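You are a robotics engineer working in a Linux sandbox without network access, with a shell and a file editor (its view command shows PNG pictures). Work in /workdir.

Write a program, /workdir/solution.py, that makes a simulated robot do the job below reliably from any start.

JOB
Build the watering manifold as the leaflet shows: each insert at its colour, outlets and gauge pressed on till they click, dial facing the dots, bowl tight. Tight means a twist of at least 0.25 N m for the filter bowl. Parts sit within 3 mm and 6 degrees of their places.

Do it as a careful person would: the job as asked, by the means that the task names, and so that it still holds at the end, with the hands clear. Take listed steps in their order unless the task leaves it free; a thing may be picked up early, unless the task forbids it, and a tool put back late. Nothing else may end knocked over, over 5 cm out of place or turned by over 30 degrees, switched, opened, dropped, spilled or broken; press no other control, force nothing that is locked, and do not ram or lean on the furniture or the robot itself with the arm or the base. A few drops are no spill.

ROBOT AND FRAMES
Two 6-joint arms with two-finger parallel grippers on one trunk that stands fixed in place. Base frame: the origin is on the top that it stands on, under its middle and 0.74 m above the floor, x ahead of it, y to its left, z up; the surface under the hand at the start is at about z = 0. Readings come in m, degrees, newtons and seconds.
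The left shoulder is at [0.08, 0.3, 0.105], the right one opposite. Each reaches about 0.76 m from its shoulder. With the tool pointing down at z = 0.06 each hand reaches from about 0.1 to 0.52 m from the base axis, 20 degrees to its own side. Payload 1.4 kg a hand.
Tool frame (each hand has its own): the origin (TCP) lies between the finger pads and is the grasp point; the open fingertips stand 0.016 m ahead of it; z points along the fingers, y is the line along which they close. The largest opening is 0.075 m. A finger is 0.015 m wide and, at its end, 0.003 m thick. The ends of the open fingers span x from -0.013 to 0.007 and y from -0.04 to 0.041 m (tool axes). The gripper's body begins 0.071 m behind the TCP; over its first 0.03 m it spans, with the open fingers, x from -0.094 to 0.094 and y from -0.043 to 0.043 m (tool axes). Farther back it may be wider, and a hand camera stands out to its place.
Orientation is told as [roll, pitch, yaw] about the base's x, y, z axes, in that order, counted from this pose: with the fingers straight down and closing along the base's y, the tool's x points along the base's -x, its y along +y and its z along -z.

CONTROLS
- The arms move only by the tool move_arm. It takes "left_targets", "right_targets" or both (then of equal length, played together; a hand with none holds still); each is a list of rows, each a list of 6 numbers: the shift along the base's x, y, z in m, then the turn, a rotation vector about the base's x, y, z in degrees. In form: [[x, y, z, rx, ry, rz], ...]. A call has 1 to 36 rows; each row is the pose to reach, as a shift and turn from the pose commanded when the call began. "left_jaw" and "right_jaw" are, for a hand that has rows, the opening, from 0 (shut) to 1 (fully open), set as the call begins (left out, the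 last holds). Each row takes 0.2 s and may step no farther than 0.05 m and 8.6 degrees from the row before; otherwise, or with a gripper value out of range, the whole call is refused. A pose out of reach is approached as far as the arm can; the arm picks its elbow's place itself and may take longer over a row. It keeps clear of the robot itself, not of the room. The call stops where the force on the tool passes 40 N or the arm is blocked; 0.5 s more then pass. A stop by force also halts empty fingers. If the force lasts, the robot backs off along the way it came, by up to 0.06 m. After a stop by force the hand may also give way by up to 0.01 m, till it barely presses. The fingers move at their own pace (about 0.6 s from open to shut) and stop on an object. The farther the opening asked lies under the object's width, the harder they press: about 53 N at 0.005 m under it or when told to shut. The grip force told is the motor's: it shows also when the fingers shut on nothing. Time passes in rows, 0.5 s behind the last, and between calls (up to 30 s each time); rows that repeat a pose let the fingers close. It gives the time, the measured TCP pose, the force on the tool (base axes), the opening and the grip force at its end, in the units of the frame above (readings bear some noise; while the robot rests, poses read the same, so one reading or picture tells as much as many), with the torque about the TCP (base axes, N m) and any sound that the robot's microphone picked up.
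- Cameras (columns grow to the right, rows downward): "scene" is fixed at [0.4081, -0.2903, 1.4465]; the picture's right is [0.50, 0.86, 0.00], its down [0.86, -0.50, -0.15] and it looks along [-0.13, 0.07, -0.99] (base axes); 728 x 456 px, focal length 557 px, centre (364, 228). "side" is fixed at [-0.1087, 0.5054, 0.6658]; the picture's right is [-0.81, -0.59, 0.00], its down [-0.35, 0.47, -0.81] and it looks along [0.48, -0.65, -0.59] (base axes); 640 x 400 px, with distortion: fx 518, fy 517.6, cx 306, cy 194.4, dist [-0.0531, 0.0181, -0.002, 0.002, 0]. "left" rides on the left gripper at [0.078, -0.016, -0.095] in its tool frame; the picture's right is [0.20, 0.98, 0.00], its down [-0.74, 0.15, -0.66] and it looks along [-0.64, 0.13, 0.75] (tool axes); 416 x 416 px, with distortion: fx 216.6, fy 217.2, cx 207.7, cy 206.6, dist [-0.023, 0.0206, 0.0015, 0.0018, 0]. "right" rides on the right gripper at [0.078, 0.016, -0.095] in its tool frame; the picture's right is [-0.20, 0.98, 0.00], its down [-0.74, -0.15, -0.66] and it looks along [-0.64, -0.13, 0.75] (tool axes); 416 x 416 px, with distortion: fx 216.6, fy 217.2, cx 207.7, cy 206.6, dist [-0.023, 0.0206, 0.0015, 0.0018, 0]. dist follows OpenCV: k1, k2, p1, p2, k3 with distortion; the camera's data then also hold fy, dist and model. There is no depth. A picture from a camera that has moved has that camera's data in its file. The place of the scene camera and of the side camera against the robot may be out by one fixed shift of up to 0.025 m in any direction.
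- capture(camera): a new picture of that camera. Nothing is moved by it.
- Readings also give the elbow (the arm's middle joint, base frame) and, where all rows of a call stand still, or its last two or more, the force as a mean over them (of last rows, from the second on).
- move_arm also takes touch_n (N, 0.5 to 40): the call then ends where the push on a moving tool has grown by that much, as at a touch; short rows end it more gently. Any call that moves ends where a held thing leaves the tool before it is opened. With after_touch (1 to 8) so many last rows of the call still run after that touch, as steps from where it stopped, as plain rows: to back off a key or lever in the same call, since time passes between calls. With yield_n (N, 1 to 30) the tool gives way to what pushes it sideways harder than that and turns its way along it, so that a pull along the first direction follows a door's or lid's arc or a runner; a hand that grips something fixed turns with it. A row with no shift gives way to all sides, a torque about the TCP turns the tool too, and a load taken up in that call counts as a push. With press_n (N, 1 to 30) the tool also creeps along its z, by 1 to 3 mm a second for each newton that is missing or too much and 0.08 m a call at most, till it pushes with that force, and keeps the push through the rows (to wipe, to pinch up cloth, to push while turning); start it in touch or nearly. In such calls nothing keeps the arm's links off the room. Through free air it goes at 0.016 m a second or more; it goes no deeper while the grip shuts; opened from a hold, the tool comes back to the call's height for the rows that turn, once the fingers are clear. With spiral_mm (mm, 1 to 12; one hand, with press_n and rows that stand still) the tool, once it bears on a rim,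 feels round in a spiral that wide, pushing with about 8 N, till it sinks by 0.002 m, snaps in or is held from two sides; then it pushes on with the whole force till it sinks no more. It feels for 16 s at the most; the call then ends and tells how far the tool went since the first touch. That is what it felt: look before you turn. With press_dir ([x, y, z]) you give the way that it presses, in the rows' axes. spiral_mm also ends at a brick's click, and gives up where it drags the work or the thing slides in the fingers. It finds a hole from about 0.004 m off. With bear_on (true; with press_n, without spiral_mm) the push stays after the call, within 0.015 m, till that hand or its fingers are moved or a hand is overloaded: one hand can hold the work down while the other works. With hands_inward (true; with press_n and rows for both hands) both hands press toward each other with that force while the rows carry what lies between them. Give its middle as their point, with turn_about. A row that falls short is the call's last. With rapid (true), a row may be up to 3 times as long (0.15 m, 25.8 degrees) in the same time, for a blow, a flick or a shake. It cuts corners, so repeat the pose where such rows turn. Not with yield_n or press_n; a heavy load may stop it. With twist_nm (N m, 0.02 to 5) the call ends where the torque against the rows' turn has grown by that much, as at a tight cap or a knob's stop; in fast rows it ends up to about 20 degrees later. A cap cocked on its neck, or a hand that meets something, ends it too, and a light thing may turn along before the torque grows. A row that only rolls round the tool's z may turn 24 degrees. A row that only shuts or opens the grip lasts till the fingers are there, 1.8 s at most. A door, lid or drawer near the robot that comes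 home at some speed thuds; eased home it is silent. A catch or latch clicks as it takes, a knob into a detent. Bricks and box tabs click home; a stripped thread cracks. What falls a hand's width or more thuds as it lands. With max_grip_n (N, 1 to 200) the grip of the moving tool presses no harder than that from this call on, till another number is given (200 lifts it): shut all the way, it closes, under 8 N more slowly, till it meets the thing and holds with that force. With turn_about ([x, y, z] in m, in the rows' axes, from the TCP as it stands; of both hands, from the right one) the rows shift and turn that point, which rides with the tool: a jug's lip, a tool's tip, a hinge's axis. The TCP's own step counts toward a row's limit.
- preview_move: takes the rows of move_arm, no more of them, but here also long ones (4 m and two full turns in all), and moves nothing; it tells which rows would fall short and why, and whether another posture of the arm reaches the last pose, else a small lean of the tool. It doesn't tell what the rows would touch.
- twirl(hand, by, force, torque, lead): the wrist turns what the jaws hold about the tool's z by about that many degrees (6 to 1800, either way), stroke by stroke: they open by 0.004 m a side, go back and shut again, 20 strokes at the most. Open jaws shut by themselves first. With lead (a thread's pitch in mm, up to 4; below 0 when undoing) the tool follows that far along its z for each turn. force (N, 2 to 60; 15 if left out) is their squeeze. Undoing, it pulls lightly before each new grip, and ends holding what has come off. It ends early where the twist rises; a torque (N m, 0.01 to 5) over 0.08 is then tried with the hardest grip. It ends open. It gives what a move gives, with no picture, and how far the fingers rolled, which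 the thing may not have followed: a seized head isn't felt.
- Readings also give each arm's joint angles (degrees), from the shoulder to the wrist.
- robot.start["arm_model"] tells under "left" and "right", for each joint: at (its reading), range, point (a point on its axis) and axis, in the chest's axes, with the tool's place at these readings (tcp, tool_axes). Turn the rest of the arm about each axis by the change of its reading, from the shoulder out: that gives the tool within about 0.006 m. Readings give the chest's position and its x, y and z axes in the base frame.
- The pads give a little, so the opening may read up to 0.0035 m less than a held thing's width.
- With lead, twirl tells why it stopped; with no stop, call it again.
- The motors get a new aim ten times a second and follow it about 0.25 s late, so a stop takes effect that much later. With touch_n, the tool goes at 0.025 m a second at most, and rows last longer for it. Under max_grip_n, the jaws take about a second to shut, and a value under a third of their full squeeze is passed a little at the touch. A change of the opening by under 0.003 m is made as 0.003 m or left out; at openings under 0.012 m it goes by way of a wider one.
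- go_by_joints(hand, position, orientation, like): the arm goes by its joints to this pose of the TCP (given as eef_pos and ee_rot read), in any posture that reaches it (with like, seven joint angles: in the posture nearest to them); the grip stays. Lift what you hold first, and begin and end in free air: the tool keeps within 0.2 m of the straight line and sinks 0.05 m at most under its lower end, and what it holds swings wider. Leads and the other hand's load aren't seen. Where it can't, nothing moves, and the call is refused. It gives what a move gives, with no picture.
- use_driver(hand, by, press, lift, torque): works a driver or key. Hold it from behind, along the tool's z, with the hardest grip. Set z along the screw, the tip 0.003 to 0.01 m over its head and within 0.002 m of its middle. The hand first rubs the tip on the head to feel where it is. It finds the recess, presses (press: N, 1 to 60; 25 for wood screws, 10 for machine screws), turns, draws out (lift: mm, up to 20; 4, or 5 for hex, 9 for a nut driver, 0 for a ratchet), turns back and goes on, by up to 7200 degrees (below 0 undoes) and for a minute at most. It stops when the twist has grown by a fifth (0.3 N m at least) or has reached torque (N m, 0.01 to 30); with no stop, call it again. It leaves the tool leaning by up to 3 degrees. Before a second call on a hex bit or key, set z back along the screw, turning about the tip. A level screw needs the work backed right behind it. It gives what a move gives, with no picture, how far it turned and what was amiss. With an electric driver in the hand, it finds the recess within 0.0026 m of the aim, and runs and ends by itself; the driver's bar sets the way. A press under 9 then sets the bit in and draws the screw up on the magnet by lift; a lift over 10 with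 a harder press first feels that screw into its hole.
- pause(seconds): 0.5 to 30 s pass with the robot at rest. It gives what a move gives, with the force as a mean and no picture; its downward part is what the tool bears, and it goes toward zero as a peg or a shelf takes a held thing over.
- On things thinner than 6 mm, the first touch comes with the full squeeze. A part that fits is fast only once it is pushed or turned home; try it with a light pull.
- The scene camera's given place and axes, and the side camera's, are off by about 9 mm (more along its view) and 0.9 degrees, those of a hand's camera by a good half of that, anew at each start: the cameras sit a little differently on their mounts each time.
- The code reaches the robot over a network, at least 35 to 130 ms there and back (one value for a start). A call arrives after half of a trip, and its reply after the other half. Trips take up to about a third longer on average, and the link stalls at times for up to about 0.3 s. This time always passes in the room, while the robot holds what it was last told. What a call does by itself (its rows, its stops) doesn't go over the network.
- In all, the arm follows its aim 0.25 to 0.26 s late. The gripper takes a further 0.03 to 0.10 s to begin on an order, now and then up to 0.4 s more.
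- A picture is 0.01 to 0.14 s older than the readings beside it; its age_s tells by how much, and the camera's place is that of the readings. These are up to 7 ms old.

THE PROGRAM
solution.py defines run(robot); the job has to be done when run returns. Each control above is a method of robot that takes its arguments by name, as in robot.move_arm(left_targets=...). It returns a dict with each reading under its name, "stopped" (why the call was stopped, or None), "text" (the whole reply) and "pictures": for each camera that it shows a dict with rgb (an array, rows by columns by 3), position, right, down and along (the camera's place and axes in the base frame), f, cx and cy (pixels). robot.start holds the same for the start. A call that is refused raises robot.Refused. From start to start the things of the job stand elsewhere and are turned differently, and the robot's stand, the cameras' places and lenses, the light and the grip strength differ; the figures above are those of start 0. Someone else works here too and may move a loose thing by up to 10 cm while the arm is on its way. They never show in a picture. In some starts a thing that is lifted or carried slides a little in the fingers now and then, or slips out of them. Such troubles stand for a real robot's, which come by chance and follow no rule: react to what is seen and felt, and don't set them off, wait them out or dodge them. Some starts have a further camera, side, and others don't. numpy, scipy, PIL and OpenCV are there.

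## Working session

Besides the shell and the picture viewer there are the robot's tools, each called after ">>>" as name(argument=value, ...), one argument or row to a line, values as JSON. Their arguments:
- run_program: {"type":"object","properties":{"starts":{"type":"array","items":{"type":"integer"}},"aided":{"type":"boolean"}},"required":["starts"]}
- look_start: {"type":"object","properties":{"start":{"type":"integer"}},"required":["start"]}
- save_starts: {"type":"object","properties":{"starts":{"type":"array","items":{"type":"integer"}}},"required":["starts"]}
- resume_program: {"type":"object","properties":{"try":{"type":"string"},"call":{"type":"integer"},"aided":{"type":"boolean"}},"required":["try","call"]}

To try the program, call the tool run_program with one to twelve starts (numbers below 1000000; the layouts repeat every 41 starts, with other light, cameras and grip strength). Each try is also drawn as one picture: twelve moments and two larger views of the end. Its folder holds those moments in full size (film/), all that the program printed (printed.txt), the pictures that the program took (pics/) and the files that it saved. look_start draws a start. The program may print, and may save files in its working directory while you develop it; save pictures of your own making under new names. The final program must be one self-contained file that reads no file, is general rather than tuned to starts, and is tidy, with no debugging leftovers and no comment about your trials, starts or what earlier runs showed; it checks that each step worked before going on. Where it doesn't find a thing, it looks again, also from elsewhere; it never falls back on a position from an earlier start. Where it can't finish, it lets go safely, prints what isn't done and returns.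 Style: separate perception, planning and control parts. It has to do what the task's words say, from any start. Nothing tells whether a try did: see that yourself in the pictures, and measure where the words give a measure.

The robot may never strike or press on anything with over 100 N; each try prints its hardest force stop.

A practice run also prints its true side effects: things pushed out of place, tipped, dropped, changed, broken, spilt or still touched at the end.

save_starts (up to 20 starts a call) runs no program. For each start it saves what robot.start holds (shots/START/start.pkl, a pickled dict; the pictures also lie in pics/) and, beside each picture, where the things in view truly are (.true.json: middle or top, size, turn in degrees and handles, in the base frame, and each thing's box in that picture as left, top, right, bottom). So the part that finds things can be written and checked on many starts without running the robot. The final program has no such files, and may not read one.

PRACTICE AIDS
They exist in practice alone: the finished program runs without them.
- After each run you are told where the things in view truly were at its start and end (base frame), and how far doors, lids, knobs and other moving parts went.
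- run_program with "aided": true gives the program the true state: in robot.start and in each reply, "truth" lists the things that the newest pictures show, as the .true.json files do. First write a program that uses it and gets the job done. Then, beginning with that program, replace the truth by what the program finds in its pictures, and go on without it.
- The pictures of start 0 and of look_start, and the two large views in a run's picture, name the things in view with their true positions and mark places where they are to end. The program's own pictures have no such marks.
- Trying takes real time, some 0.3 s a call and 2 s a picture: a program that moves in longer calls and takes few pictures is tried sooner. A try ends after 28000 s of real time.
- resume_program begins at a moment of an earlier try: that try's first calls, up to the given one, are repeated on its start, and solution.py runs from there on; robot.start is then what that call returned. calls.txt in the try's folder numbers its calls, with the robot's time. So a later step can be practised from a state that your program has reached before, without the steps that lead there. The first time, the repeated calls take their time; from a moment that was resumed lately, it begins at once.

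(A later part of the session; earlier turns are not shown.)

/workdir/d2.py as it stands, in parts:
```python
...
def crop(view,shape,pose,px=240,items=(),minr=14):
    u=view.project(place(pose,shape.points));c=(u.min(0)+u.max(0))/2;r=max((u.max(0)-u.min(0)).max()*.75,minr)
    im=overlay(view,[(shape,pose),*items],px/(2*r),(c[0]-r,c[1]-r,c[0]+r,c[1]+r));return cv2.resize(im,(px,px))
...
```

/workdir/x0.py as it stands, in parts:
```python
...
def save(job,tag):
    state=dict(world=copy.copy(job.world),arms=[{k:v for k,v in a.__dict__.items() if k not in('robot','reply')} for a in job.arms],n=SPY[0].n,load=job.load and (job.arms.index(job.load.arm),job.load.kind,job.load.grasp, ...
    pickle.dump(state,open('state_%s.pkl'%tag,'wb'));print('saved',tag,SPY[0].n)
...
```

>>> run_program(
  starts=[456,457,458,459,460,461,462,463,464,465,466,467],
  aided=false,
)

```text
start 456: the program ran to its end; ended at 1246 s after 902 calls; force stops 0; side effects: none; picture: runs/044_start456/film.png
truly, at the start (base frame, m): blue flow insert middle [0.526, -0.383, 0.014], turned 115.0 degrees; yellow flow insert middle [0.453, -0.2, 0.014], turned 158.0 degrees; red flow insert middle [0.527, -0.473, 0.014], turned -47.0 degrees; white flow insert middle [0.398, -0.337, 0.014], turned 134.0 degrees; green flow insert middle [0.507, -0.329, 0.014], turned -78.0 degrees; filter screen middle [0.235, -0.18, 0.035], turned -35.0 degrees; seal ring middle [0.306, 0.087, 0.011], turned -89.0 degrees; barbed outlet middle [0.208, -0.5, 0.015], turned -61.0 degrees; barbed outlet middle [0.252, -0.613, 0.015], turned 172.0 degrees; barbed outlet middle [0.339, -0.441, 0.027], turned -60.0 degrees; barbed outlet middle [0.309, -0.508, 0.027], turned -67.0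 degrees; barbed outlet middle [0.412, -0.482, 0.027], turned -90.0 degrees; filter bowl middle [0.49, 0.116, 0.025], turned 10.0 degrees; pressure gauge middle [0.4, -0.104, 0.034], turned 79.0 degrees; tool case middle [0.47, 0.32, 0.058], turned 179.0 degrees; ring rest middle [0.306, 0.087, 0.006], turned -89.0 degrees
truly, at the end (base frame, m): blue flow insert middle [0.342, -0.175, 0.058], turned 161.0 degrees; yellow flow insert middle [0.342, -0.225, 0.058], turned 163.0 degrees; red flow insert middle [0.342, -0.275, 0.058], turned -142.0 degrees; white flow insert middle [0.342, -0.325, 0.058], turned 127.0 degrees; green flow insert middle [0.342, -0.375, 0.058], turned -173.0 degrees; filter screen middle [0.342, -0.055, 0.077], turned 3.0 degrees; seal ring middle [0.342, -0.055, 0.045], turned -164.0 degrees; barbed outlet middle [0.342, -0.325, 0.069], turned -102.0 degrees; barbed outlet middle [0.342, -0.375, 0.069], turned -131.0 degrees; barbed outlet middle [0.342, -0.275, 0.069], turned -95.0 degrees; barbed outlet middle [0.342, -0.175, 0.069], turned 6.0 degrees; barbed outlet middle [0.342, -0.225, 0.069], turned -132.0 degrees; filter bowl middle [0.342, -0.055, 0.087], turned -78.0 degrees; pressure gauge middle [0.342, -0.12, 0.079], turned -91.0 degrees; tool case middle [0.47, 0.32, 0.058], turned 179.0 degrees; insert strip middle [0.44, -0.34, 0.009], turned -90.0 degrees
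The manifold is built.

start 457: the program ran to its end; ended at 1439 s after 1046 calls; force stops 0; side effects: none; picture: runs/044_start457/film.png
truly, at the start (base frame, m): blue flow insert middle [0.494, -0.388, 0.014], turned -174.0 degrees; yellow flow insert middle [0.414, -0.187, 0.014], turned 156.0 degrees; red flow insert middle [0.533, -0.407, 0.014], turned -24.0 degrees; white flow insert middle [0.394, -0.33, 0.014], turned 91.0 degrees; green flow insert middle [0.545, -0.217, 0.014], turned 119.0 degrees; filter screen middle [0.402, -0.029, 0.035], turned 60.0 degrees; seal ring middle [0.233, 0.092, 0.011], turned -109.0 degrees; barbed outlet middle [0.234, -0.41, 0.015], turned 156.0 degrees; barbed outlet middle [0.169, -0.58, 0.015], turned -31.0 degrees; barbed outlet middle [0.324, -0.51, 0.027], turned -113.0 degrees; barbed outlet middle [0.421, -0.506, 0.015], turned -163.0 degrees; barbed outlet middle [0.625, -0.488, 0.015], turned 115.0 degrees; filter bowl middle [0.468, 0.148, 0.025], turned -152.0 degrees; pressure gauge middle [0.549, -0.149, 0.01], turned 174.0 degrees; tool case middle [0.47, 0.32, 0.058], turned 179.0 degrees; insert strip middle [0.44, -0.34, 0.009], turned -90.0 degrees
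truly, at the end (base frame, m): blue flow insert middle [0.342, -0.175, 0.058], turned -152.0 degrees; yellow flow insert middle [0.342, -0.225, 0.058], turned 163.0 degrees; red flow insert middle [0.342, -0.275, 0.058], turned -12.0 degrees; white flow insert middle [0.342, -0.325, 0.058], turned 99.0 degrees; green flow insert middle [0.342, -0.375, 0.058], turned 103.0 degrees; filter screen middle [0.342, -0.055, 0.077], turned 73.0 degrees; seal ring middle [0.342, -0.055, 0.045], turned -105.0 degrees; barbed outlet middle [0.342, -0.275, 0.069], turned -135.0 degrees; barbed outlet middle [0.342, -0.225, 0.069], turned 157.0 degrees; barbed outlet middle [0.342, -0.175, 0.069], turned -47.0 degrees; barbed outlet middle [0.342, -0.325, 0.069], turned -91.0 degrees; barbed outlet middle [0.342, -0.375, 0.069], turned -131.0 degrees; filter bowl middle [0.342, -0.055, 0.087], turned -57.0 degrees; pressure gauge middle [0.342, -0.12, 0.079], turned -90.0 degrees; tool case middle [0.47, 0.32, 0.058], turned 179.0 degrees; ring rest middle [0.233, 0.091, 0.006], turned -108.0 degrees
outlet at the yellow dot: the right arm was stopped in row 4 (right hand): the held thing left the tool; the commanded pose is now the measured one
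gauge: it doesn't go in
gauge: it doesn't go in
gauge: it has tipped between the fingers
The manifold is built.

start 458: the program ran to its end; ended at 1227 s after 901 calls; force stops 0; side effects: none; picture: runs/044_start458/film.png
truly, at the start (base frame, m): blue flow insert middle [0.511, -0.357, 0.008], turned 89.0 degrees; yellow flow insert middle [0.401, -0.239, 0.014], turned 31.0 degrees; red flow insert middle [0.454, -0.414, 0.02], turned -87.0 degrees; white flow insert middle [0.561, -0.363, 0.014], turned -21.0 degrees; green flow insert middle [0.453, -0.182, 0.014], turned 94.0 degrees; filter screen middle [0.161, -0.209, 0.035], turned -97.0 degrees; seal ring middle [0.239, -0.008, 0.011], turned -85.0 degrees; barbed outlet middle [0.276, -0.53, 0.015], turned 9.0 degrees; barbed outlet middle [0.317, -0.637, 0.015], turned -87.0 degrees; barbed outlet middle [0.346, -0.489, 0.027], turned -73.0 degrees; barbed outlet middle [0.425, -0.572, 0.015], turned 170.0 degrees; barbed outlet middle [0.521, -0.499, 0.015], turned -77.0 degrees; filter bowl middle [0.538, 0.094, 0.025], turned -151.0 degrees; pressure gauge middle [0.536, -0.214, 0.01], turned -70.0 degrees; tool case middle [0.47, 0.32, 0.058], turned 179.0 degrees; coiled garden hose middle [0.46, -0.72, 0.032], turned -90.0 degrees
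truly, at the end (base frame, m): blue flow insert middle [0.342, -0.175, 0.058], turned 48.0 degrees; yellow flow insert middle [0.342, -0.225, 0.058], turned 44.0 degrees; red flow insert middle [0.342, -0.275, 0.058], turned -67.0 degrees; white flow insert middle [0.342, -0.325, 0.058], turned -128.0 degrees; green flow insert middle [0.342, -0.375, 0.058], turned 76.0 degrees; filter screen middle [0.342, -0.055, 0.077], turned -46.0 degrees; seal ring middle [0.342, -0.055, 0.045], turned -114.0 degrees; barbed outlet middle [0.342, -0.225, 0.069], turned -90.0 degrees; barbed outlet middle [0.342, -0.275, 0.069], turned -89.0 degrees; barbed outlet middle [0.342, -0.175, 0.069], turned -13.0 degrees; barbed outlet middle [0.342, -0.375, 0.069], turned -109.0 degrees; barbed outlet middle [0.342, -0.325, 0.069], turned -89.0 degrees; filter bowl middle [0.342, -0.055, 0.087], turned 145.0 degrees; pressure gauge middle [0.342, -0.12, 0.079], turned -91.0 degrees; tool case middle [0.47, 0.32, 0.058], turned 179.0 degrees; insert strip middle [0.449, -0.331, 0.009], turned -87.0 degrees
The manifold is built.

start 459: the program ran to its end; ended at 1113 s after 811 calls; force stops 0; side effects: none; picture: runs/044_start459/film.png
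truly, at the start (base frame, m): blue flow insert middle [0.506, -0.457, 0.014], turned 30.0 degrees; yellow flow insert middle [0.531, -0.251, 0.014], turned 38.0 degrees; red flow insert middle [0.486, -0.554, 0.014], turned -111.0 degrees; white flow insert middle [0.437, -0.437, 0.02], turned -89.0 degrees; green flow insert middle [0.532, -0.295, 0.014], turned -48.0 degrees; filter screen middle [0.501, -0.366, 0.035], turned 119.0 degrees; seal ring middle [0.426, 0.025, 0.011], turned -91.0 degrees; barbed outlet middle [0.291, -0.555, 0.015], turned -145.0 degrees; barbed outlet middle [0.199, -0.63, 0.015], turned 6.0 degrees; barbed outlet middle [0.281, -0.634, 0.027], turned -107.0 degrees; barbed outlet middle [0.383, -0.651, 0.015], turned 146.0 degrees; barbed outlet middle [0.452, -0.61, 0.027], turned -76.0 degrees; filter bowl middle [0.425, -0.062, 0.025], turned -178.0 degrees; pressure gauge middle [0.393, -0.267, 0.034], turned 43.0 degrees; tool case middle [0.47, 0.22, 0.058], turned 179.0 degrees; ring rest middle [0.426, 0.025, 0.006], turned -91.0 degrees
truly, at the end (base frame, m): blue flow insert middle [0.342, -0.275, 0.058], turned 44.0 degrees; yellow flow insert middle [0.342, -0.325, 0.058], turned -63.0 degrees; red flow insert middle [0.342, -0.375, 0.058], turned -91.0 degrees; white flow insert middle [0.342, -0.425, 0.058], turned -97.0 degrees; green flow insert middle [0.342, -0.475, 0.058], turned -80.0 degrees; filter screen middle [0.342, -0.155, 0.077], turned 151.0 degrees; seal ring middle [0.342, -0.154, 0.045], turned -174.0 degrees; barbed outlet middle [0.342, -0.475, 0.069], turned -112.0 degrees; barbed outlet middle [0.342, -0.375, 0.069], turned -150.0 degrees; barbed outlet middle [0.342, -0.275, 0.069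], turned -53.0 degrees; barbed outlet middle [0.342, -0.425, 0.069], turned -160.0 degrees; barbed outlet middle [0.342, -0.325, 0.069], turned -111.0 degrees; filter bowl middle [0.342, -0.155, 0.087], turned -73.0 degrees; pressure gauge middle [0.342, -0.22, 0.079], turned -90.0 degrees; tool case middle [0.47, 0.22, 0.058], turned 179.0 degrees; insert strip middle [0.437, -0.437, 0.009], turned -89.0 degrees
The manifold is built.

start 460: the program ran to its end; ended at 1365 s after 959 calls; force stops 0; side effects: none; picture: runs/044_start460/film.png
truly, at the start (base frame, m): blue flow insert middle [0.444, -0.497, 0.014], turned 95.0 degrees; yellow flow insert middle [0.359, -0.339, 0.014], turned -31.0 degrees; red flow insert middle [0.436, -0.538, 0.008], turned 89.0 degrees; white flow insert middle [0.492, -0.535, 0.008], turned 85.0 degrees; green flow insert middle [0.39, -0.398, 0.02], turned -90.0 degrees; filter screen middle [0.469, -0.365, 0.035], turned 142.0 degrees; seal ring middle [0.164, -0.023, 0.011], turned -90.0 degrees; barbed outlet middle [0.127, -0.539, 0.027], turned -53.0 degrees; barbed outlet middle [0.213, -0.65, 0.015], turned -59.0 degrees; barbed outlet middle [0.302, -0.56, 0.015], turned 107.0 degrees; barbed outlet middle [0.546, -0.518, 0.015], turned -48.0 degrees; barbed outlet middle [0.376, -0.648, 0.015], turned 145.0 degrees; filter bowl middle [0.418, -0.115, 0.025], turned -166.0 degrees; pressure gauge middle [0.353, -0.207, 0.034], turned -41.0 degrees; tool case middle [0.42, 0.22, 0.058], turned 179.0 degrees; insert strip middle [0.39, -0.44, 0.009], turned -90.0 degrees
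truly, at the end (base frame, m): blue flow insert middle [0.292, -0.275, 0.058], turned 120.0 degrees; yellow flow insert middle [0.292, -0.325, 0.058], turned -29.0 degrees; red flow insert middle [0.292, -0.375, 0.058], turned 146.0 degrees; white flow insert middle [0.292, -0.425, 0.058], turned -162.0 degrees; green flow insert middle [0.292, -0.475, 0.058], turned -98.0 degrees; filter screen middle [0.292, -0.155, 0.077], turned -175.0 degrees; seal ring middle [0.292, -0.155, 0.045], turned -121.0 degrees; barbed outlet middle [0.292, -0.275, 0.069], turned 24.0 degrees; barbed outlet middle [0.292, -0.325, 0.069], turned -90.0 degrees; barbed outlet middle [0.292, -0.425, 0.069], turned -140.0 degrees; barbed outlet middle [0.292, -0.375, 0.069], turned -137.0 degrees; barbed outlet middle [0.292, -0.475, 0.069], turned -125.0 degrees; filter bowl middle [0.292, -0.155, 0.087], turned -72.0 degrees; pressure gauge middle [0.292, -0.22, 0.079], turned -90.0 degrees; tool case middle [0.42, 0.22, 0.058], turned 179.0 degrees; insert strip middle [0.39, -0.44, 0.009], turned -90.0 degrees
blue insert: it doesn't go in
The manifold is built.

start 461: the program ran to its end; ended at 1495 s after 1071 calls; force stops 0; side effects: none; picture: runs/044_start461/film.png
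truly, at the start (base frame, m): blue flow insert middle [0.397, -0.4, 0.014], turned -146.0 degrees; yellow flow insert middle [0.494, -0.229, 0.014], turned -44.0 degrees; red flow insert middle [0.545, -0.334, 0.014], turned 82.0 degrees; white flow insert middle [0.404, -0.36, 0.014], turned 107.0 degrees; green flow insert middle [0.402, -0.197, 0.014], turned -9.0 degrees; filter screen middle [0.357, 0.133, 0.035], turned 78.0 degrees; seal ring middle [0.223, 0.088, 0.011], turned -93.0 degrees; barbed outlet middle [0.225, -0.479, 0.015], turned -26.0 degrees; barbed outlet middle [0.321, -0.557, 0.015], turned 124.0 degrees; barbed outlet middle [0.422, -0.5, 0.027], turned -66.0 degrees; barbed outlet middle [0.452, -0.569, 0.015], turned 99.0 degrees; barbed outlet middle [0.506, -0.498, 0.015], turned 98.0 degrees; filter bowl middle [0.528, 0.078, 0.025], turned -53.0 degrees; pressure gauge middle [0.526, -0.069, 0.01], turned 142.0 degrees; tool case middle [0.47, 0.32, 0.058], turned 179.0 degrees; ring rest middle [0.223, 0.088, 0.006], turned -93.0 degrees
truly, at the end (base frame, m): blue flow insert middle [0.342, -0.175, 0.058], turned -127.0 degrees; yellow flow insert middle [0.342, -0.225, 0.058], turned -38.0 degrees; red flow insert middle [0.342, -0.274, 0.058], turned 92.0 degrees; white flow insert middle [0.342, -0.325, 0.058], turned 109.0 degrees; green flow insert middle [0.342, -0.375, 0.058], turned -29.0 degrees; filter screen middle [0.342, -0.055, 0.077], turned 71.0 degrees; seal ring middle [0.343, -0.056, 0.045], turned -114.0 degrees; barbed outlet middle [0.342, -0.225, 0.069], turned -116.0 degrees; barbed outlet middle [0.342, -0.275, 0.069], turned -88.0 degrees; barbed outlet middle [0.342, -0.175, 0.069], turned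 -2.0 degrees; barbed outlet middle [0.342, -0.375, 0.069], turned -133.0 degrees; barbed outlet middle [0.342, -0.325, 0.069], turned -82.0 degrees; filter bowl middle [0.342, -0.055, 0.087], turned -96.0 degrees; pressure gauge middle [0.342, -0.12, 0.079], turned -90.0 degrees; tool case middle [0.47, 0.32, 0.058], turned 179.0 degrees; ring rest middle [0.223, 0.088, 0.006], turned -93.0 degrees
outlet at the white dot: it doesn't go in
The manifold is built.

start 462: the program ran to its end; ended at 1254 s after 893 calls; force stops 0; side effects: none; picture: runs/044_start462/film.png
truly, at the start (base frame, m): blue flow insert middle [0.492, -0.402, 0.014], turned 98.0 degrees; yellow flow insert middle [0.463, -0.355, 0.014], turned 154.0 degrees; red flow insert middle [0.366, -0.545, 0.02], turned -94.0 degrees; white flow insert middle [0.447, -0.424, 0.014], turned 145.0 degrees; green flow insert middle [0.376, -0.42, 0.02], turned -94.0 degrees; filter screen middle [0.457, -0.238, 0.035], turned 15.0 degrees; seal ring middle [0.245, -0.001, 0.011], turned -99.0 degrees; barbed outlet middle [0.233, -0.545, 0.015], turned -163.0 degrees; barbed outlet middle [0.13, -0.639, 0.015], turned 62.0 degrees; barbed outlet middle [0.297, -0.642, 0.015], turned -50.0 degrees; barbed outlet middle [0.551, -0.587, 0.015], turned -53.0 degrees; barbed outlet middle [0.47, -0.559, 0.015], turned -19.0 degrees; filter bowl middle [0.447, -0.13, 0.025], turned 26.0 degrees; pressure gauge middle [0.351, -0.261, 0.034], turned 79.0 degrees; tool case middle [0.42, 0.22, 0.058], turned 179.0 degrees; insert strip middle [0.373, -0.461, 0.009], turned -94.0 degrees
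truly, at the end (base frame, m): blue flow insert middle [0.292, -0.275, 0.058], turned 116.0 degrees; yellow flow insert middle [0.292, -0.325, 0.058], turned 109.0 degrees; red flow insert middle [0.292, -0.375, 0.058], turned -77.0 degrees; white flow insert middle [0.292, -0.425, 0.058], turned 81.0 degrees; green flow insert middle [0.292, -0.475, 0.058], turned -36.0 degrees; filter screen middle [0.292, -0.155, 0.077], turned 41.0 degrees; seal ring middle [0.292, -0.155, 0.045], turned -109.0 degrees; barbed outlet middle [0.292, -0.425, 0.069], turned -165.0 degrees; barbed outlet middle [0.292, -0.325, 0.069], turned -109.0 degrees; barbed outlet middle [0.292, -0.375, 0.069], turned -159.0 degrees; barbed outlet middle [0.292, -0.275, 0.069], turned 134.0 degrees; barbed outlet middle [0.292, -0.475, 0.069], turned -143.0 degrees; filter bowl middle [0.292, -0.155, 0.087], turned -163.0 degrees; pressure gauge middle [0.292, -0.22, 0.079], turned -91.0 degrees; tool case middle [0.42, 0.22, 0.058], turned 179.0 degrees; insert strip middle [0.373, -0.462, 0.009], turned -94.0 degrees
The manifold is built.

start 463: the program ran to its end; ended at 1322 s after 967 calls; force stops 0; side effects: none; picture: runs/044_start463/film.png
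truly, at the start (base frame, m): blue flow insert middle [0.487, -0.541, 0.014], turned -97.0 degrees; yellow flow insert middle [0.507, -0.284, 0.014], turned 174.0 degrees; red flow insert middle [0.401, -0.515, 0.008], turned 94.0 degrees; white flow insert middle [0.533, -0.359, 0.014], turned 41.0 degrees; green flow insert middle [0.471, -0.301, 0.014], turned 73.0 degrees; filter screen middle [0.539, -0.428, 0.035], turned 136.0 degrees; seal ring middle [0.378, -0.009, 0.011], turned -98.0 degrees; barbed outlet middle [0.195, -0.554, 0.015], turned -150.0 degrees; barbed outlet middle [0.267, -0.593, 0.015], turned -59.0 degrees; barbed outlet middle [0.351, -0.554, 0.015], turned 156.0 degrees; barbed outlet middle [0.534, -0.638, 0.015], turned -103.0 degrees; barbed outlet middle [0.604, -0.512, 0.015], turned 6.0 degrees; filter bowl middle [0.489, -0.003, 0.025], turned 3.0 degrees; pressure gauge middle [0.475, -0.088, 0.01], turned 63.0 degrees; tool case middle [0.47, 0.22, 0.058], turned 179.0 degrees; insert strip middle [0.44, -0.44, 0.009], turned -90.0 degrees
truly, at the end (base frame, m): blue flow insert middle [0.342, -0.275, 0.058], turned -65.0 degrees; yellow flow insert middle [0.342, -0.325, 0.058], turned 172.0 degrees; red flow insert middle [0.342, -0.375, 0.058], turned 11.0 degrees; white flow insert middle [0.342, -0.425, 0.058], turned 19.0 degrees; green flow insert middle [0.342, -0.475, 0.058], turned 50.0 degrees; filter screen middle [0.342, -0.155, 0.077], turned -170.0 degrees; seal ring middle [0.342, -0.155, 0.045], turned -155.0 degrees; barbed outlet middle [0.342, -0.425, 0.069], turned -151.0 degrees; barbed outlet middle [0.342, -0.275, 0.069], turned 135.0 degrees; barbed outlet middle [0.342, -0.475, 0.069],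 turned -147.0 degrees; barbed outlet middle [0.342, -0.325, 0.069], turned -105.0 degrees; barbed outlet middle [0.342, -0.375, 0.069], turned -150.0 degrees; filter bowl middle [0.342, -0.155, 0.087], turned -156.0 degrees; pressure gauge middle [0.342, -0.22, 0.079], turned -91.0 degrees; tool case middle [0.47, 0.22, 0.058], turned 179.0 degrees; insert strip middle [0.44, -0.44, 0.009], turned -90.0 degrees
gauge: it doesn't go in
The manifold is built.

start 464: the program ran to its end; ended at 1369 s after 935 calls; force stops 0; side effects: none; picture: runs/044_start464/film.png
truly, at the start (base frame, m): blue flow insert middle [0.402, -0.372, 0.008], turned -170.0 degrees; yellow flow insert middle [0.398, -0.139, 0.008], turned -175.0 degrees; red flow insert middle [0.44, -0.424, 0.02], turned -90.0 degrees; white flow insert middle [0.503, -0.258, 0.014], turned 0.0 degrees; green flow insert middle [0.44, -0.298, 0.02], turned -90.0 degrees; filter screen middle [0.526, -0.298, 0.035], turned 23.0 degrees; seal ring middle [0.243, 0.075, 0.011], turned -106.0 degrees; barbed outlet middle [0.16, -0.382, 0.015], turned -139.0 degrees; barbed outlet middle [0.245, -0.507, 0.015], turned -45.0 degrees; barbed outlet middle [0.326, -0.453, 0.015], turned -153.0 degrees; barbed outlet middle [0.533, -0.571, 0.015], turned -76.0 degrees; barbed outlet middle [0.373, -0.53, 0.015], turned -36.0 degrees; filter bowl middle [0.5, 0.029, 0.025], turned 129.0 degrees; pressure gauge middle [0.397, -0.186, 0.019], turned -148.0 degrees; tool case middle [0.47, 0.32, 0.058], turned 179.0 degrees; coiled garden hose middle [0.46, -0.72, 0.032], turned -90.0 degrees
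truly, at the end (base frame, m): blue flow insert middle [0.342, -0.175, 0.058], turned 27.0 degrees; yellow flow insert middle [0.342, -0.225, 0.058], turned -54.0 degrees; red flow insert middle [0.342, -0.275, 0.058], turned -66.0 degrees; white flow insert middle [0.342, -0.325, 0.058], turned -99.0 degrees; green flow insert middle [0.342, -0.375, 0.058], turned -155.0 degrees; filter screen middle [0.342, -0.055, 0.077], turned 60.0 degrees; seal ring middle [0.342, -0.054, 0.045], turned -133.0 degrees; barbed outlet middle [0.342, -0.375, 0.069], turned -118.0 degrees; barbed outlet middle [0.342, -0.275, 0.069], turned -129.0 degrees; barbed outlet middle [0.342, -0.325, 0.069], turned -115.0 degrees; barbed outlet middle [0.342, -0.175, 0.069], turned 150.0 degrees; barbed outlet middle [0.342, -0.225, 0.069], turned -75.0 degrees; filter bowl middle [0.342, -0.055, 0.087], turned -45.0 degrees; pressure gauge middle [0.342, -0.12, 0.079], turned -90.0 degrees; tool case middle [0.47, 0.32, 0.058], turned 179.0 degrees; ring rest middle [0.243, 0.075, 0.006], turned -106.0 degrees
The manifold is built.

start 465: the program ran to its end; ended at 1842 s after 1251 calls; force stops 0; side effects: none; picture: runs/044_start465/film.png
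truly, at the start (base frame, m): blue flow insert middle [0.382, 0.254, 0.014], turned -143.0 degrees; yellow flow insert middle [0.297, 0.153, 0.014], turned 105.0 degrees; red flow insert middle [0.579, 0.054, 0.014], turned 66.0 degrees; white flow insert middle [0.458, 0.156, 0.02], turned 1.0 degrees; green flow insert middle [0.416, 0.155, 0.02], turned 1.0 degrees; filter screen middle [0.123, -0.144, 0.035], turned -142.0 degrees; seal ring middle [0.011, 0.122, 0.011], turned 3.0 degrees; barbed outlet middle [0.611, -0.058, 0.015], turned 154.0 degrees; barbed outlet middle [0.726, 0.007, 0.015], turned -100.0 degrees; barbed outlet middle [0.488, -0.036, 0.016], turned -109.0 degrees; barbed outlet middle [0.644, 0.088, 0.015], turned -14.0 degrees; barbed outlet middle [0.627, 0.173, 0.015], turned 130.0 degrees; filter bowl middle [0.144, 0.186, 0.025], turned 33.0 degrees; pressure gauge middle [0.285, 0.214, 0.01], turned -77.0 degrees; leaflet middle [0.401, 0.409, 0.133], turned -1.0 degrees; insert strip middle [0.458, 0.156, 0.009], turned 1.0 degrees
truly, at the end (base frame, m): blue flow insert middle [0.275, 0.042, 0.058], turned 174.0 degrees; yellow flow insert middle [0.325, 0.042, 0.058], turned 101.0 degrees; red flow insert middle [0.375, 0.042, 0.058], turned 88.0 degrees; white flow insert middle [0.425, 0.042, 0.058], turned 24.0 degrees; green flow insert middle [0.475, 0.042, 0.058], turned 21.0 degrees; filter screen middle [0.155, 0.042, 0.077], turned -89.0 degrees; seal ring middle [0.155, 0.042, 0.045], turned 101.0 degrees; barbed outlet middle [0.375, 0.042, 0.069], turned -92.0 degrees; barbed outlet middle [0.475, 0.042, 0.069], turned 11.0 degrees; barbed outlet middle [0.325, 0.042, 0.069], turned -48.0 degrees; barbed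 outlet middle [0.275, 0.042, 0.069], turned 76.0 degrees; barbed outlet middle [0.425, 0.042, 0.069], turned -86.0 degrees; filter bowl middle [0.155, 0.042, 0.087], turned -167.0 degrees; pressure gauge middle [0.22, 0.042, 0.079], turned -2.0 degrees; leaflet middle [0.401, 0.409, 0.133], turned -1.0 degrees; ring rest middle [0.01, 0.122, 0.006], turned 3.0 degrees
green insert: the right arm fell short
gauge: it doesn't go in
gauge: it doesn't go in
The manifold is built.

start 466: the program ran to its end; ended at 1367 s after 1010 calls; force stops 0; side effects: none; picture: runs/044_start466/film.png
truly, at the start (base frame, m): blue flow insert middle [0.44, -0.482, 0.02], turned -90.0 degrees; yellow flow insert middle [0.497, -0.31, 0.014], turned 102.0 degrees; red flow insert middle [0.333, -0.592, 0.014], turned -20.0 degrees; white flow insert middle [0.517, -0.368, 0.014], turned 113.0 degrees; green flow insert middle [0.543, -0.433, 0.014], turned 153.0 degrees; filter screen middle [0.533, -0.226, 0.035], turned -121.0 degrees; seal ring middle [0.237, -0.06, 0.011], turned -121.0 degrees; barbed outlet middle [0.204, -0.464, 0.015], turned 9.0 degrees; barbed outlet middle [0.234, -0.676, 0.015], turned -21.0 degrees; barbed outlet middle [0.423, -0.608, 0.027], turned -62.0 degrees; barbed outlet middle [0.581, -0.592, 0.015], turned -160.0 degrees; barbed outlet middle [0.553, -0.51, 0.015], turned 140.0 degrees; filter bowl middle [0.455, -0.007, 0.025], turned -17.0 degrees; pressure gauge middle [0.467, -0.134, 0.01], turned 122.0 degrees; tool case middle [0.47, 0.22, 0.058], turned 179.0 degrees; insert strip middle [0.44, -0.44, 0.009], turned -90.0 degrees
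truly, at the end (base frame, m): blue flow insert middle [0.342, -0.275, 0.058], turned -135.0 degrees; yellow flow insert middle [0.342, -0.325, 0.058], turned 96.0 degrees; red flow insert middle [0.342, -0.375, 0.058], turned -31.0 degrees; white flow insert middle [0.342, -0.425, 0.058], turned 109.0 degrees; green flow insert middle [0.342, -0.475, 0.058], turned 139.0 degrees; filter screen middle [0.342, -0.155, 0.077], turned -103.0 degrees; seal ring middle [0.342, -0.155, 0.045], turned -153.0 degrees; barbed outlet middle [0.342, -0.325, 0.069], turned -105.0 degrees; barbed outlet middle [0.342, -0.375, 0.069], turned -150.0 degrees; barbed outlet middle [0.342, -0.275, 0.069], turned -31.0 degrees; barbed outlet middle [0.342, -0.475, 0.069], turned -150.0 degrees; barbed outlet middle [0.342, -0.425, 0.069], turned -150.0 degrees; filter bowl middle [0.342, -0.155, 0.087], turned -141.0 degrees; pressure gauge middle [0.342, -0.22, 0.079], turned -90.0 degrees; tool case middle [0.47, 0.22, 0.058], turned 179.0 degrees; insert strip middle [0.44, -0.44, 0.009], turned -90.0 degrees
gauge: it doesn't go in
gauge: it doesn't go in
gauge: it has tipped between the fingers
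The manifold is built.

start 467: the program ran to its end; ended at 1440 s after 990 calls; force stops 0; side effects: none; picture: runs/044_start467/film.png
truly, at the start (base frame, m): blue flow insert middle [0.409, -0.468, 0.008], turned 177.0 degrees; yellow flow insert middle [0.4, -0.373, 0.014], turned -129.0 degrees; red flow insert middle [0.445, -0.517, 0.02], turned -95.0 degrees; white flow insert middle [0.569, -0.327, 0.014], turned -42.0 degrees; green flow insert middle [0.456, -0.392, 0.02], turned -95.0 degrees; filter screen middle [0.396, -0.066, 0.035], turned 143.0 degrees; seal ring middle [0.371, 0.029, 0.011], turned -74.0 degrees; barbed outlet middle [0.286, -0.57, 0.027], turned -78.0 degrees; barbed outlet middle [0.314, -0.73, 0.015], turned 172.0 degrees; barbed outlet middle [0.263, -0.514, 0.027], turned -108.0 degrees; barbed outlet middle [0.405, -0.661, 0.015], turned -37.0 degrees; barbed outlet middle [0.613, -0.532, 0.015], turned 150.0 degrees; filter bowl middle [0.526, -0.121, 0.025], turned 75.0 degrees; pressure gauge middle [0.533, -0.251, 0.01], turned -45.0 degrees; tool case middle [0.47, 0.22, 0.058], turned 179.0 degrees; insert strip middle [0.453, -0.433, 0.009], turned -95.0 degrees
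truly, at the end (base frame, m): blue flow insert middle [0.342, -0.275, 0.058], turned -177.0 degrees; yellow flow insert middle [0.342, -0.325, 0.058], turned -119.0 degrees; red flow insert middle [0.342, -0.375, 0.058], turned 180.0 degrees; white flow insert middle [0.342, -0.425, 0.058], turned -58.0 degrees; green flow insert middle [0.343, -0.475, 0.058], turned -113.0 degrees; filter screen middle [0.342, -0.155, 0.077], turned 133.0 degrees; seal ring middle [0.343, -0.155, 0.045], turned -162.0 degrees; barbed outlet middle [0.342, -0.275, 0.069], turned -25.0 degrees; barbed outlet middle [0.342, -0.425, 0.069], turned -139.0 degrees; barbed outlet middle [0.342, -0.325, 0.069], turned -150.0 degrees; barbed outlet middle [0.342, -0.375, 0.069], turned -150.0 degrees; barbed outlet middle [0.342, -0.475, 0.069], turned -145.0 degrees; filter bowl middle [0.342, -0.155, 0.087], turned -5.0 degrees; pressure gauge middle [0.342, -0.22, 0.079], turned -90.0 degrees; tool case middle [0.47, 0.22, 0.058], turned 179.0 degrees; insert strip middle [0.452, -0.433, 0.009], turned -96.0 degrees
green insert: it doesn't go in
The manifold is built.
```

```bash
cd /workdir && md5sum solution.py final_044.py && ls runs/044_start457 runs/044_start457/film && for s in 456 457 458 459 460 461 462 463 464 465 466 467; do echo "== $s: $(cat runs/044_start$s/printed.txt | tr '\n' '|')"; done; head -5 runs/044_start457/calls.txt | cut -c1-300; wc -l runs/044_start457/calls.txt
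```

```text
d2a80ac4a53084017e9a8715a03e628e  solution.py
d2a80ac4a53084017e9a8715a03e628e  final_044.py
runs/044_start457:
calls.txt
film
film.png
pics
printed.txt
solution.py

runs/044_start457/film:
00_0s.png
01_49s.png
02_91s.png
03_151s.png
04_235s.png
05_363s.png
06_472s.png
07_623s.png
08_769s.png
09_947s.png
10_1176s.png
11_1439s.png
== 456: The manifold is built.|
== 457: outlet at the yellow dot: the right arm was stopped in row 4 (right hand): the held thing left the tool; the commanded pose is now the measured one|gauge: it doesn't go in|gauge: it doesn't go in|gauge: it has tipped between the fingers|The manifold is built.|
== 458: The manifold is built.|
== 459: The manifold is built.|
== 460: blue insert: it doesn't go in|The manifold is built.|
== 461: outlet at the white dot: it doesn't go in|The manifold is built.|
== 462: The manifold is built.|
== 463: gauge: it doesn't go in|The manifold is built.|
== 464: The manifold is built.|
== 465: green insert: the right arm fell short|gauge: it doesn't go in|gauge: it doesn't go in|The manifold is built.|
== 466: gauge: it doesn't go in|gauge: it doesn't go in|gauge: it has tipped between the fingers|The manifold is built.|
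== 467: green insert: it doesn't go in|The manifold is built.|
1 0.1 s capture
2 4.9 s move_arm
3 8.8 s move_arm
4 9.9 s pause
5 10.0 s capture
1046 runs/044_start457/calls.txt
```

View /workdir/runs/044_start457/film.png

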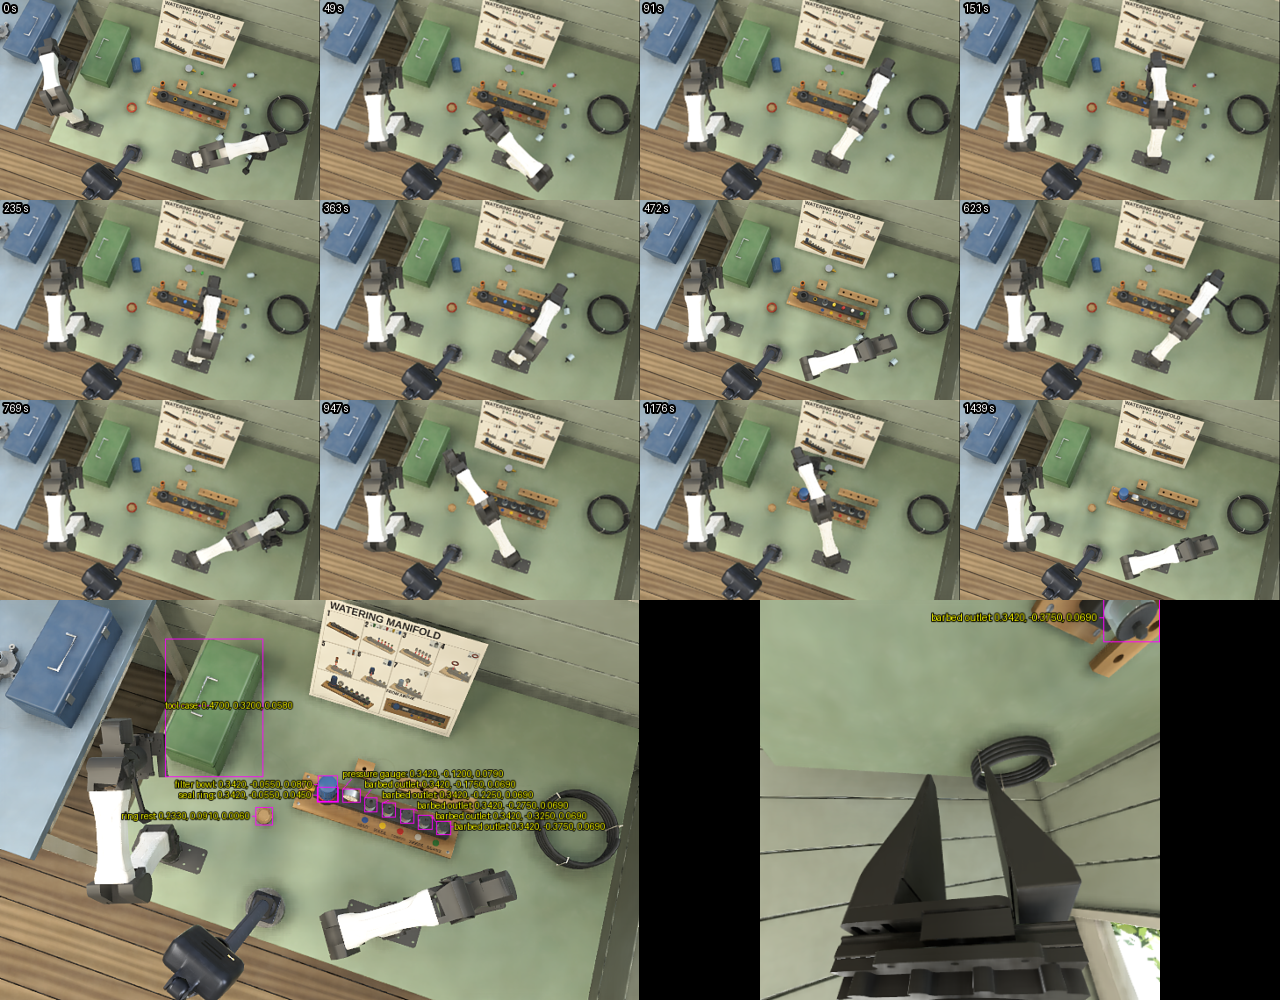

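```bash
cd /workdir && cat > /tmp/m.py <<'EOF'
import glob, os
from PIL import Image, ImageDraw
W=416
M=Image.new('RGB',(4*W,3*W))
for k,s in enumerate(range(456,468)):
    ps=sorted((p for p in glob.glob(f'runs/044_start{s}/pics/*.png') if 'scene' not in p and 'side' not in p), key=lambda p:int(os.path.basename(p).split('_')[0]))
    im=Image.open(ps[-1]).convert('RGB'); ImageDraw.Draw(im).text((4,4),f'{s} {os.path.basename(ps[-1])}',fill=(255,255,0))
    M.paste(im,((k%4)*W,(k//4)*W)); print(s,len(ps),ps[-1])
M.save('/tmp/ends044.png')
EOF
./py /tmp/m.py
```

```text
456 142 runs/044_start456/pics/957_right.png
457 159 runs/044_start457/pics/1105_right.png
458 148 runs/044_start458/pics/956_right.png
459 135 runs/044_start459/pics/865_right.png
460 159 runs/044_start460/pics/1017_right.png
461 168 runs/044_start461/pics/1132_right.png
462 146 runs/044_start462/pics/949_right.png
463 158 runs/044_start463/pics/1022_right.png
464 156 runs/044_start464/pics/992_right.png
465 181 runs/044_start465/pics/1314_left.png
466 164 runs/044_start466/pics/1069_right.png
467 165 runs/044_start467/pics/1047_right.png
```

View /tmp/ends044.png

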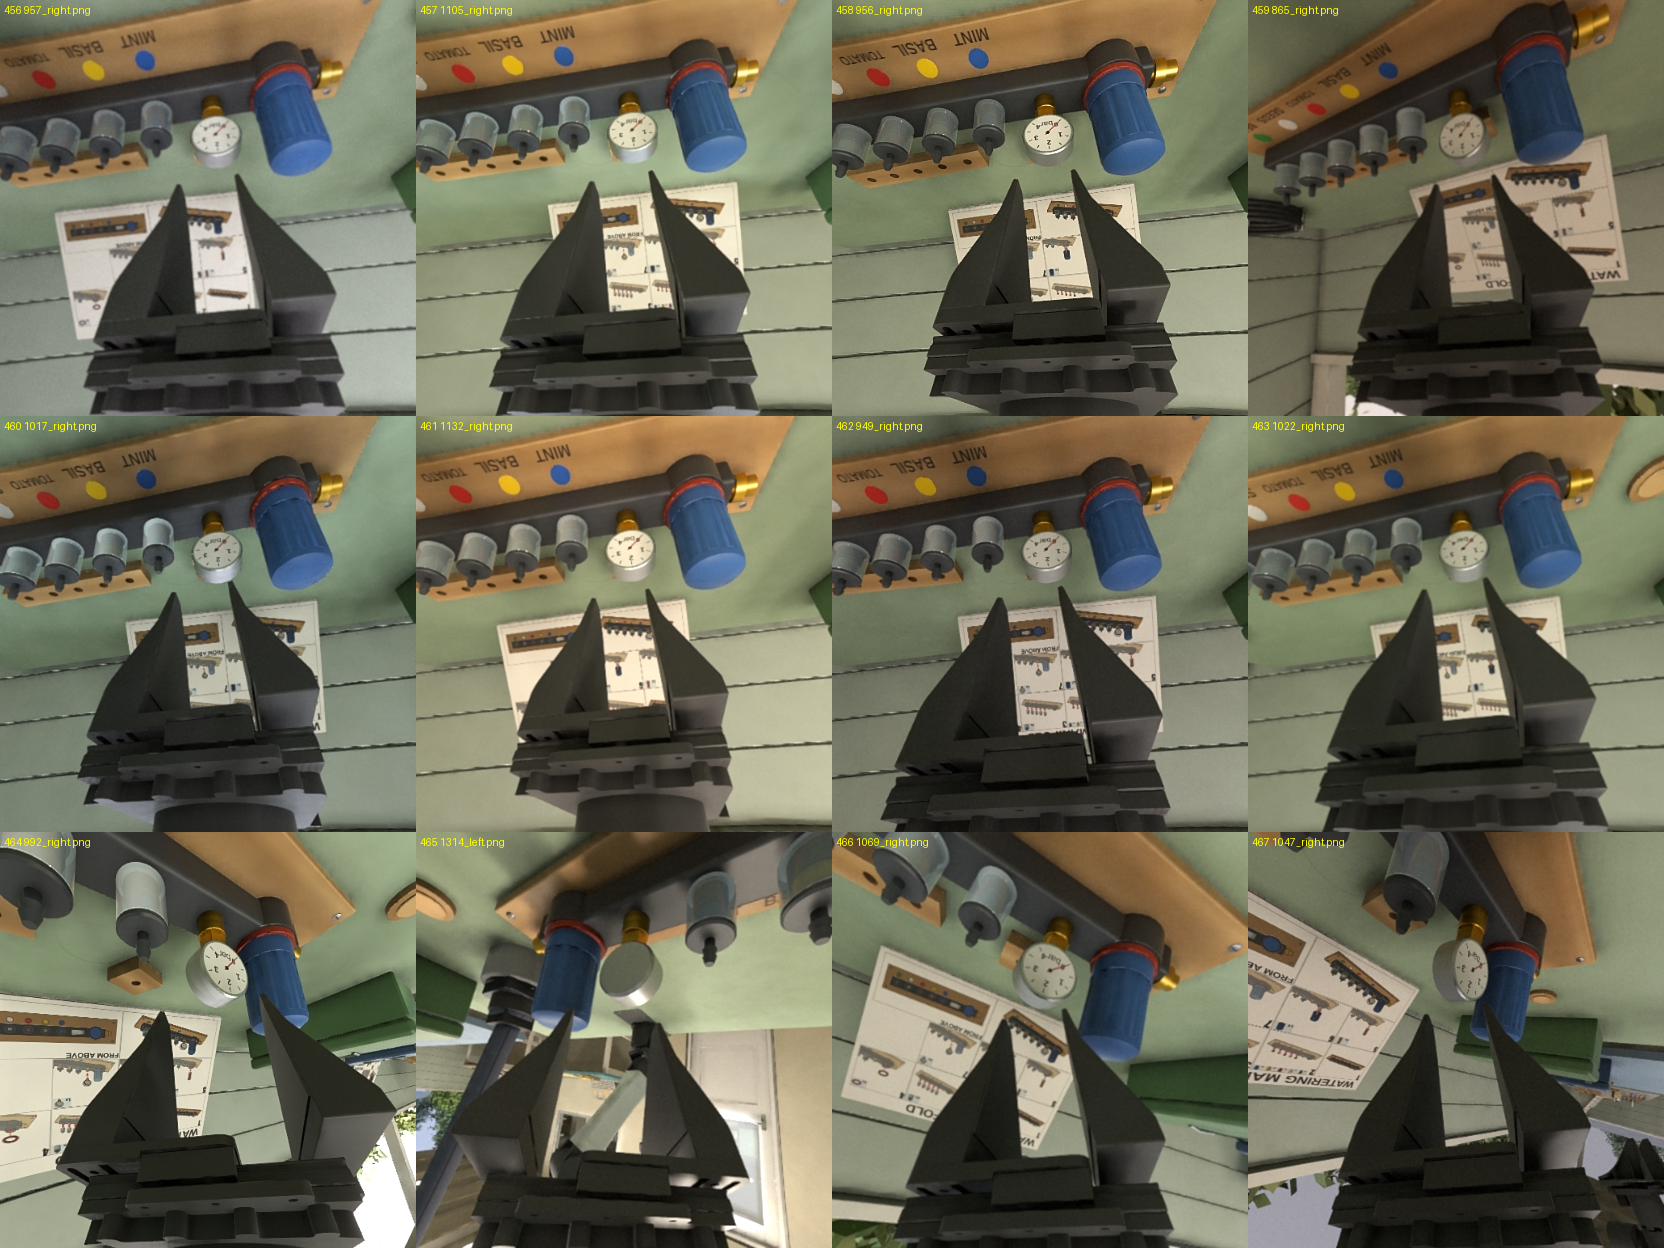

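```bash
cd /workdir && ls runs/044_start457/pics | grep scene | grep png | sort -n | tr '\n' ' '; echo; for s in 456 458 459 460 461 462 463 464 465 466 467; do echo -n "$s: "; ls runs/044_start$s/pics | grep scene | grep png | sort -n | tr '\n' ' '; echo; done; cat > /tmp/m.py <<'EOF'
import glob, os
from PIL import Image, ImageDraw
ps=sorted(glob.glob('runs/044_start457/pics/*.png'), key=lambda p:int(os.path.basename(p).split('_')[0]))
i=[k for k,p in enumerate(ps) if 'scene' in p and int(os.path.basename(p).split('_')[0])>200]
print([ps[k] for k in i])
k0=i[0]
sel=ps[k0-7:k0+5]
W=416
M=Image.new('RGB',(4*W,3*W))
for k,p in enumerate(sel):
    im=Image.open(p).convert('RGB')
    if 'scene' in p: im=im.crop((290,20,706,436))
    ImageDraw.Draw(im).text((4,4),os.path.basename(p),fill=(255,255,0))
    M.paste(im,((k%4)*W,(k//4)*W))
M.save('/tmp/slip457.png')
EOF
./py /tmp/m.py
```

```text
000_scene.png 001_scene.png 040_scene.png 044_scene.png 372_scene.png 375_scene.png 
456: 000_scene.png 001_scene.png 040_scene.png 044_scene.png 650_scene.png 653_scene.png 
458: 000_scene.png 001_scene.png 040_scene.png 044_scene.png 
459: 000_scene.png 001_scene.png 040_scene.png 044_scene.png 
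460: 000_scene.png 001_scene.png 041_scene.png 045_scene.png 
461: 000_scene.png 001_scene.png 041_scene.png 045_scene.png 
462: 000_scene.png 001_scene.png 040_scene.png 044_scene.png 575_scene.png 578_scene.png 
463: 000_scene.png 001_scene.png 039_scene.png 043_scene.png 
464: 000_scene.png 001_scene.png 039_scene.png 043_scene.png 
465: 000_scene.png 001_scene.png 041_scene.png 045_scene.png 
466: 000_scene.png 001_scene.png 040_scene.png 044_scene.png 
467: 000_scene.png 001_scene.png 040_scene.png 044_scene.png 259_scene.png 262_scene.png 
['runs/044_start457/pics/372_scene.png', 'runs/044_start457/pics/375_scene.png']
```

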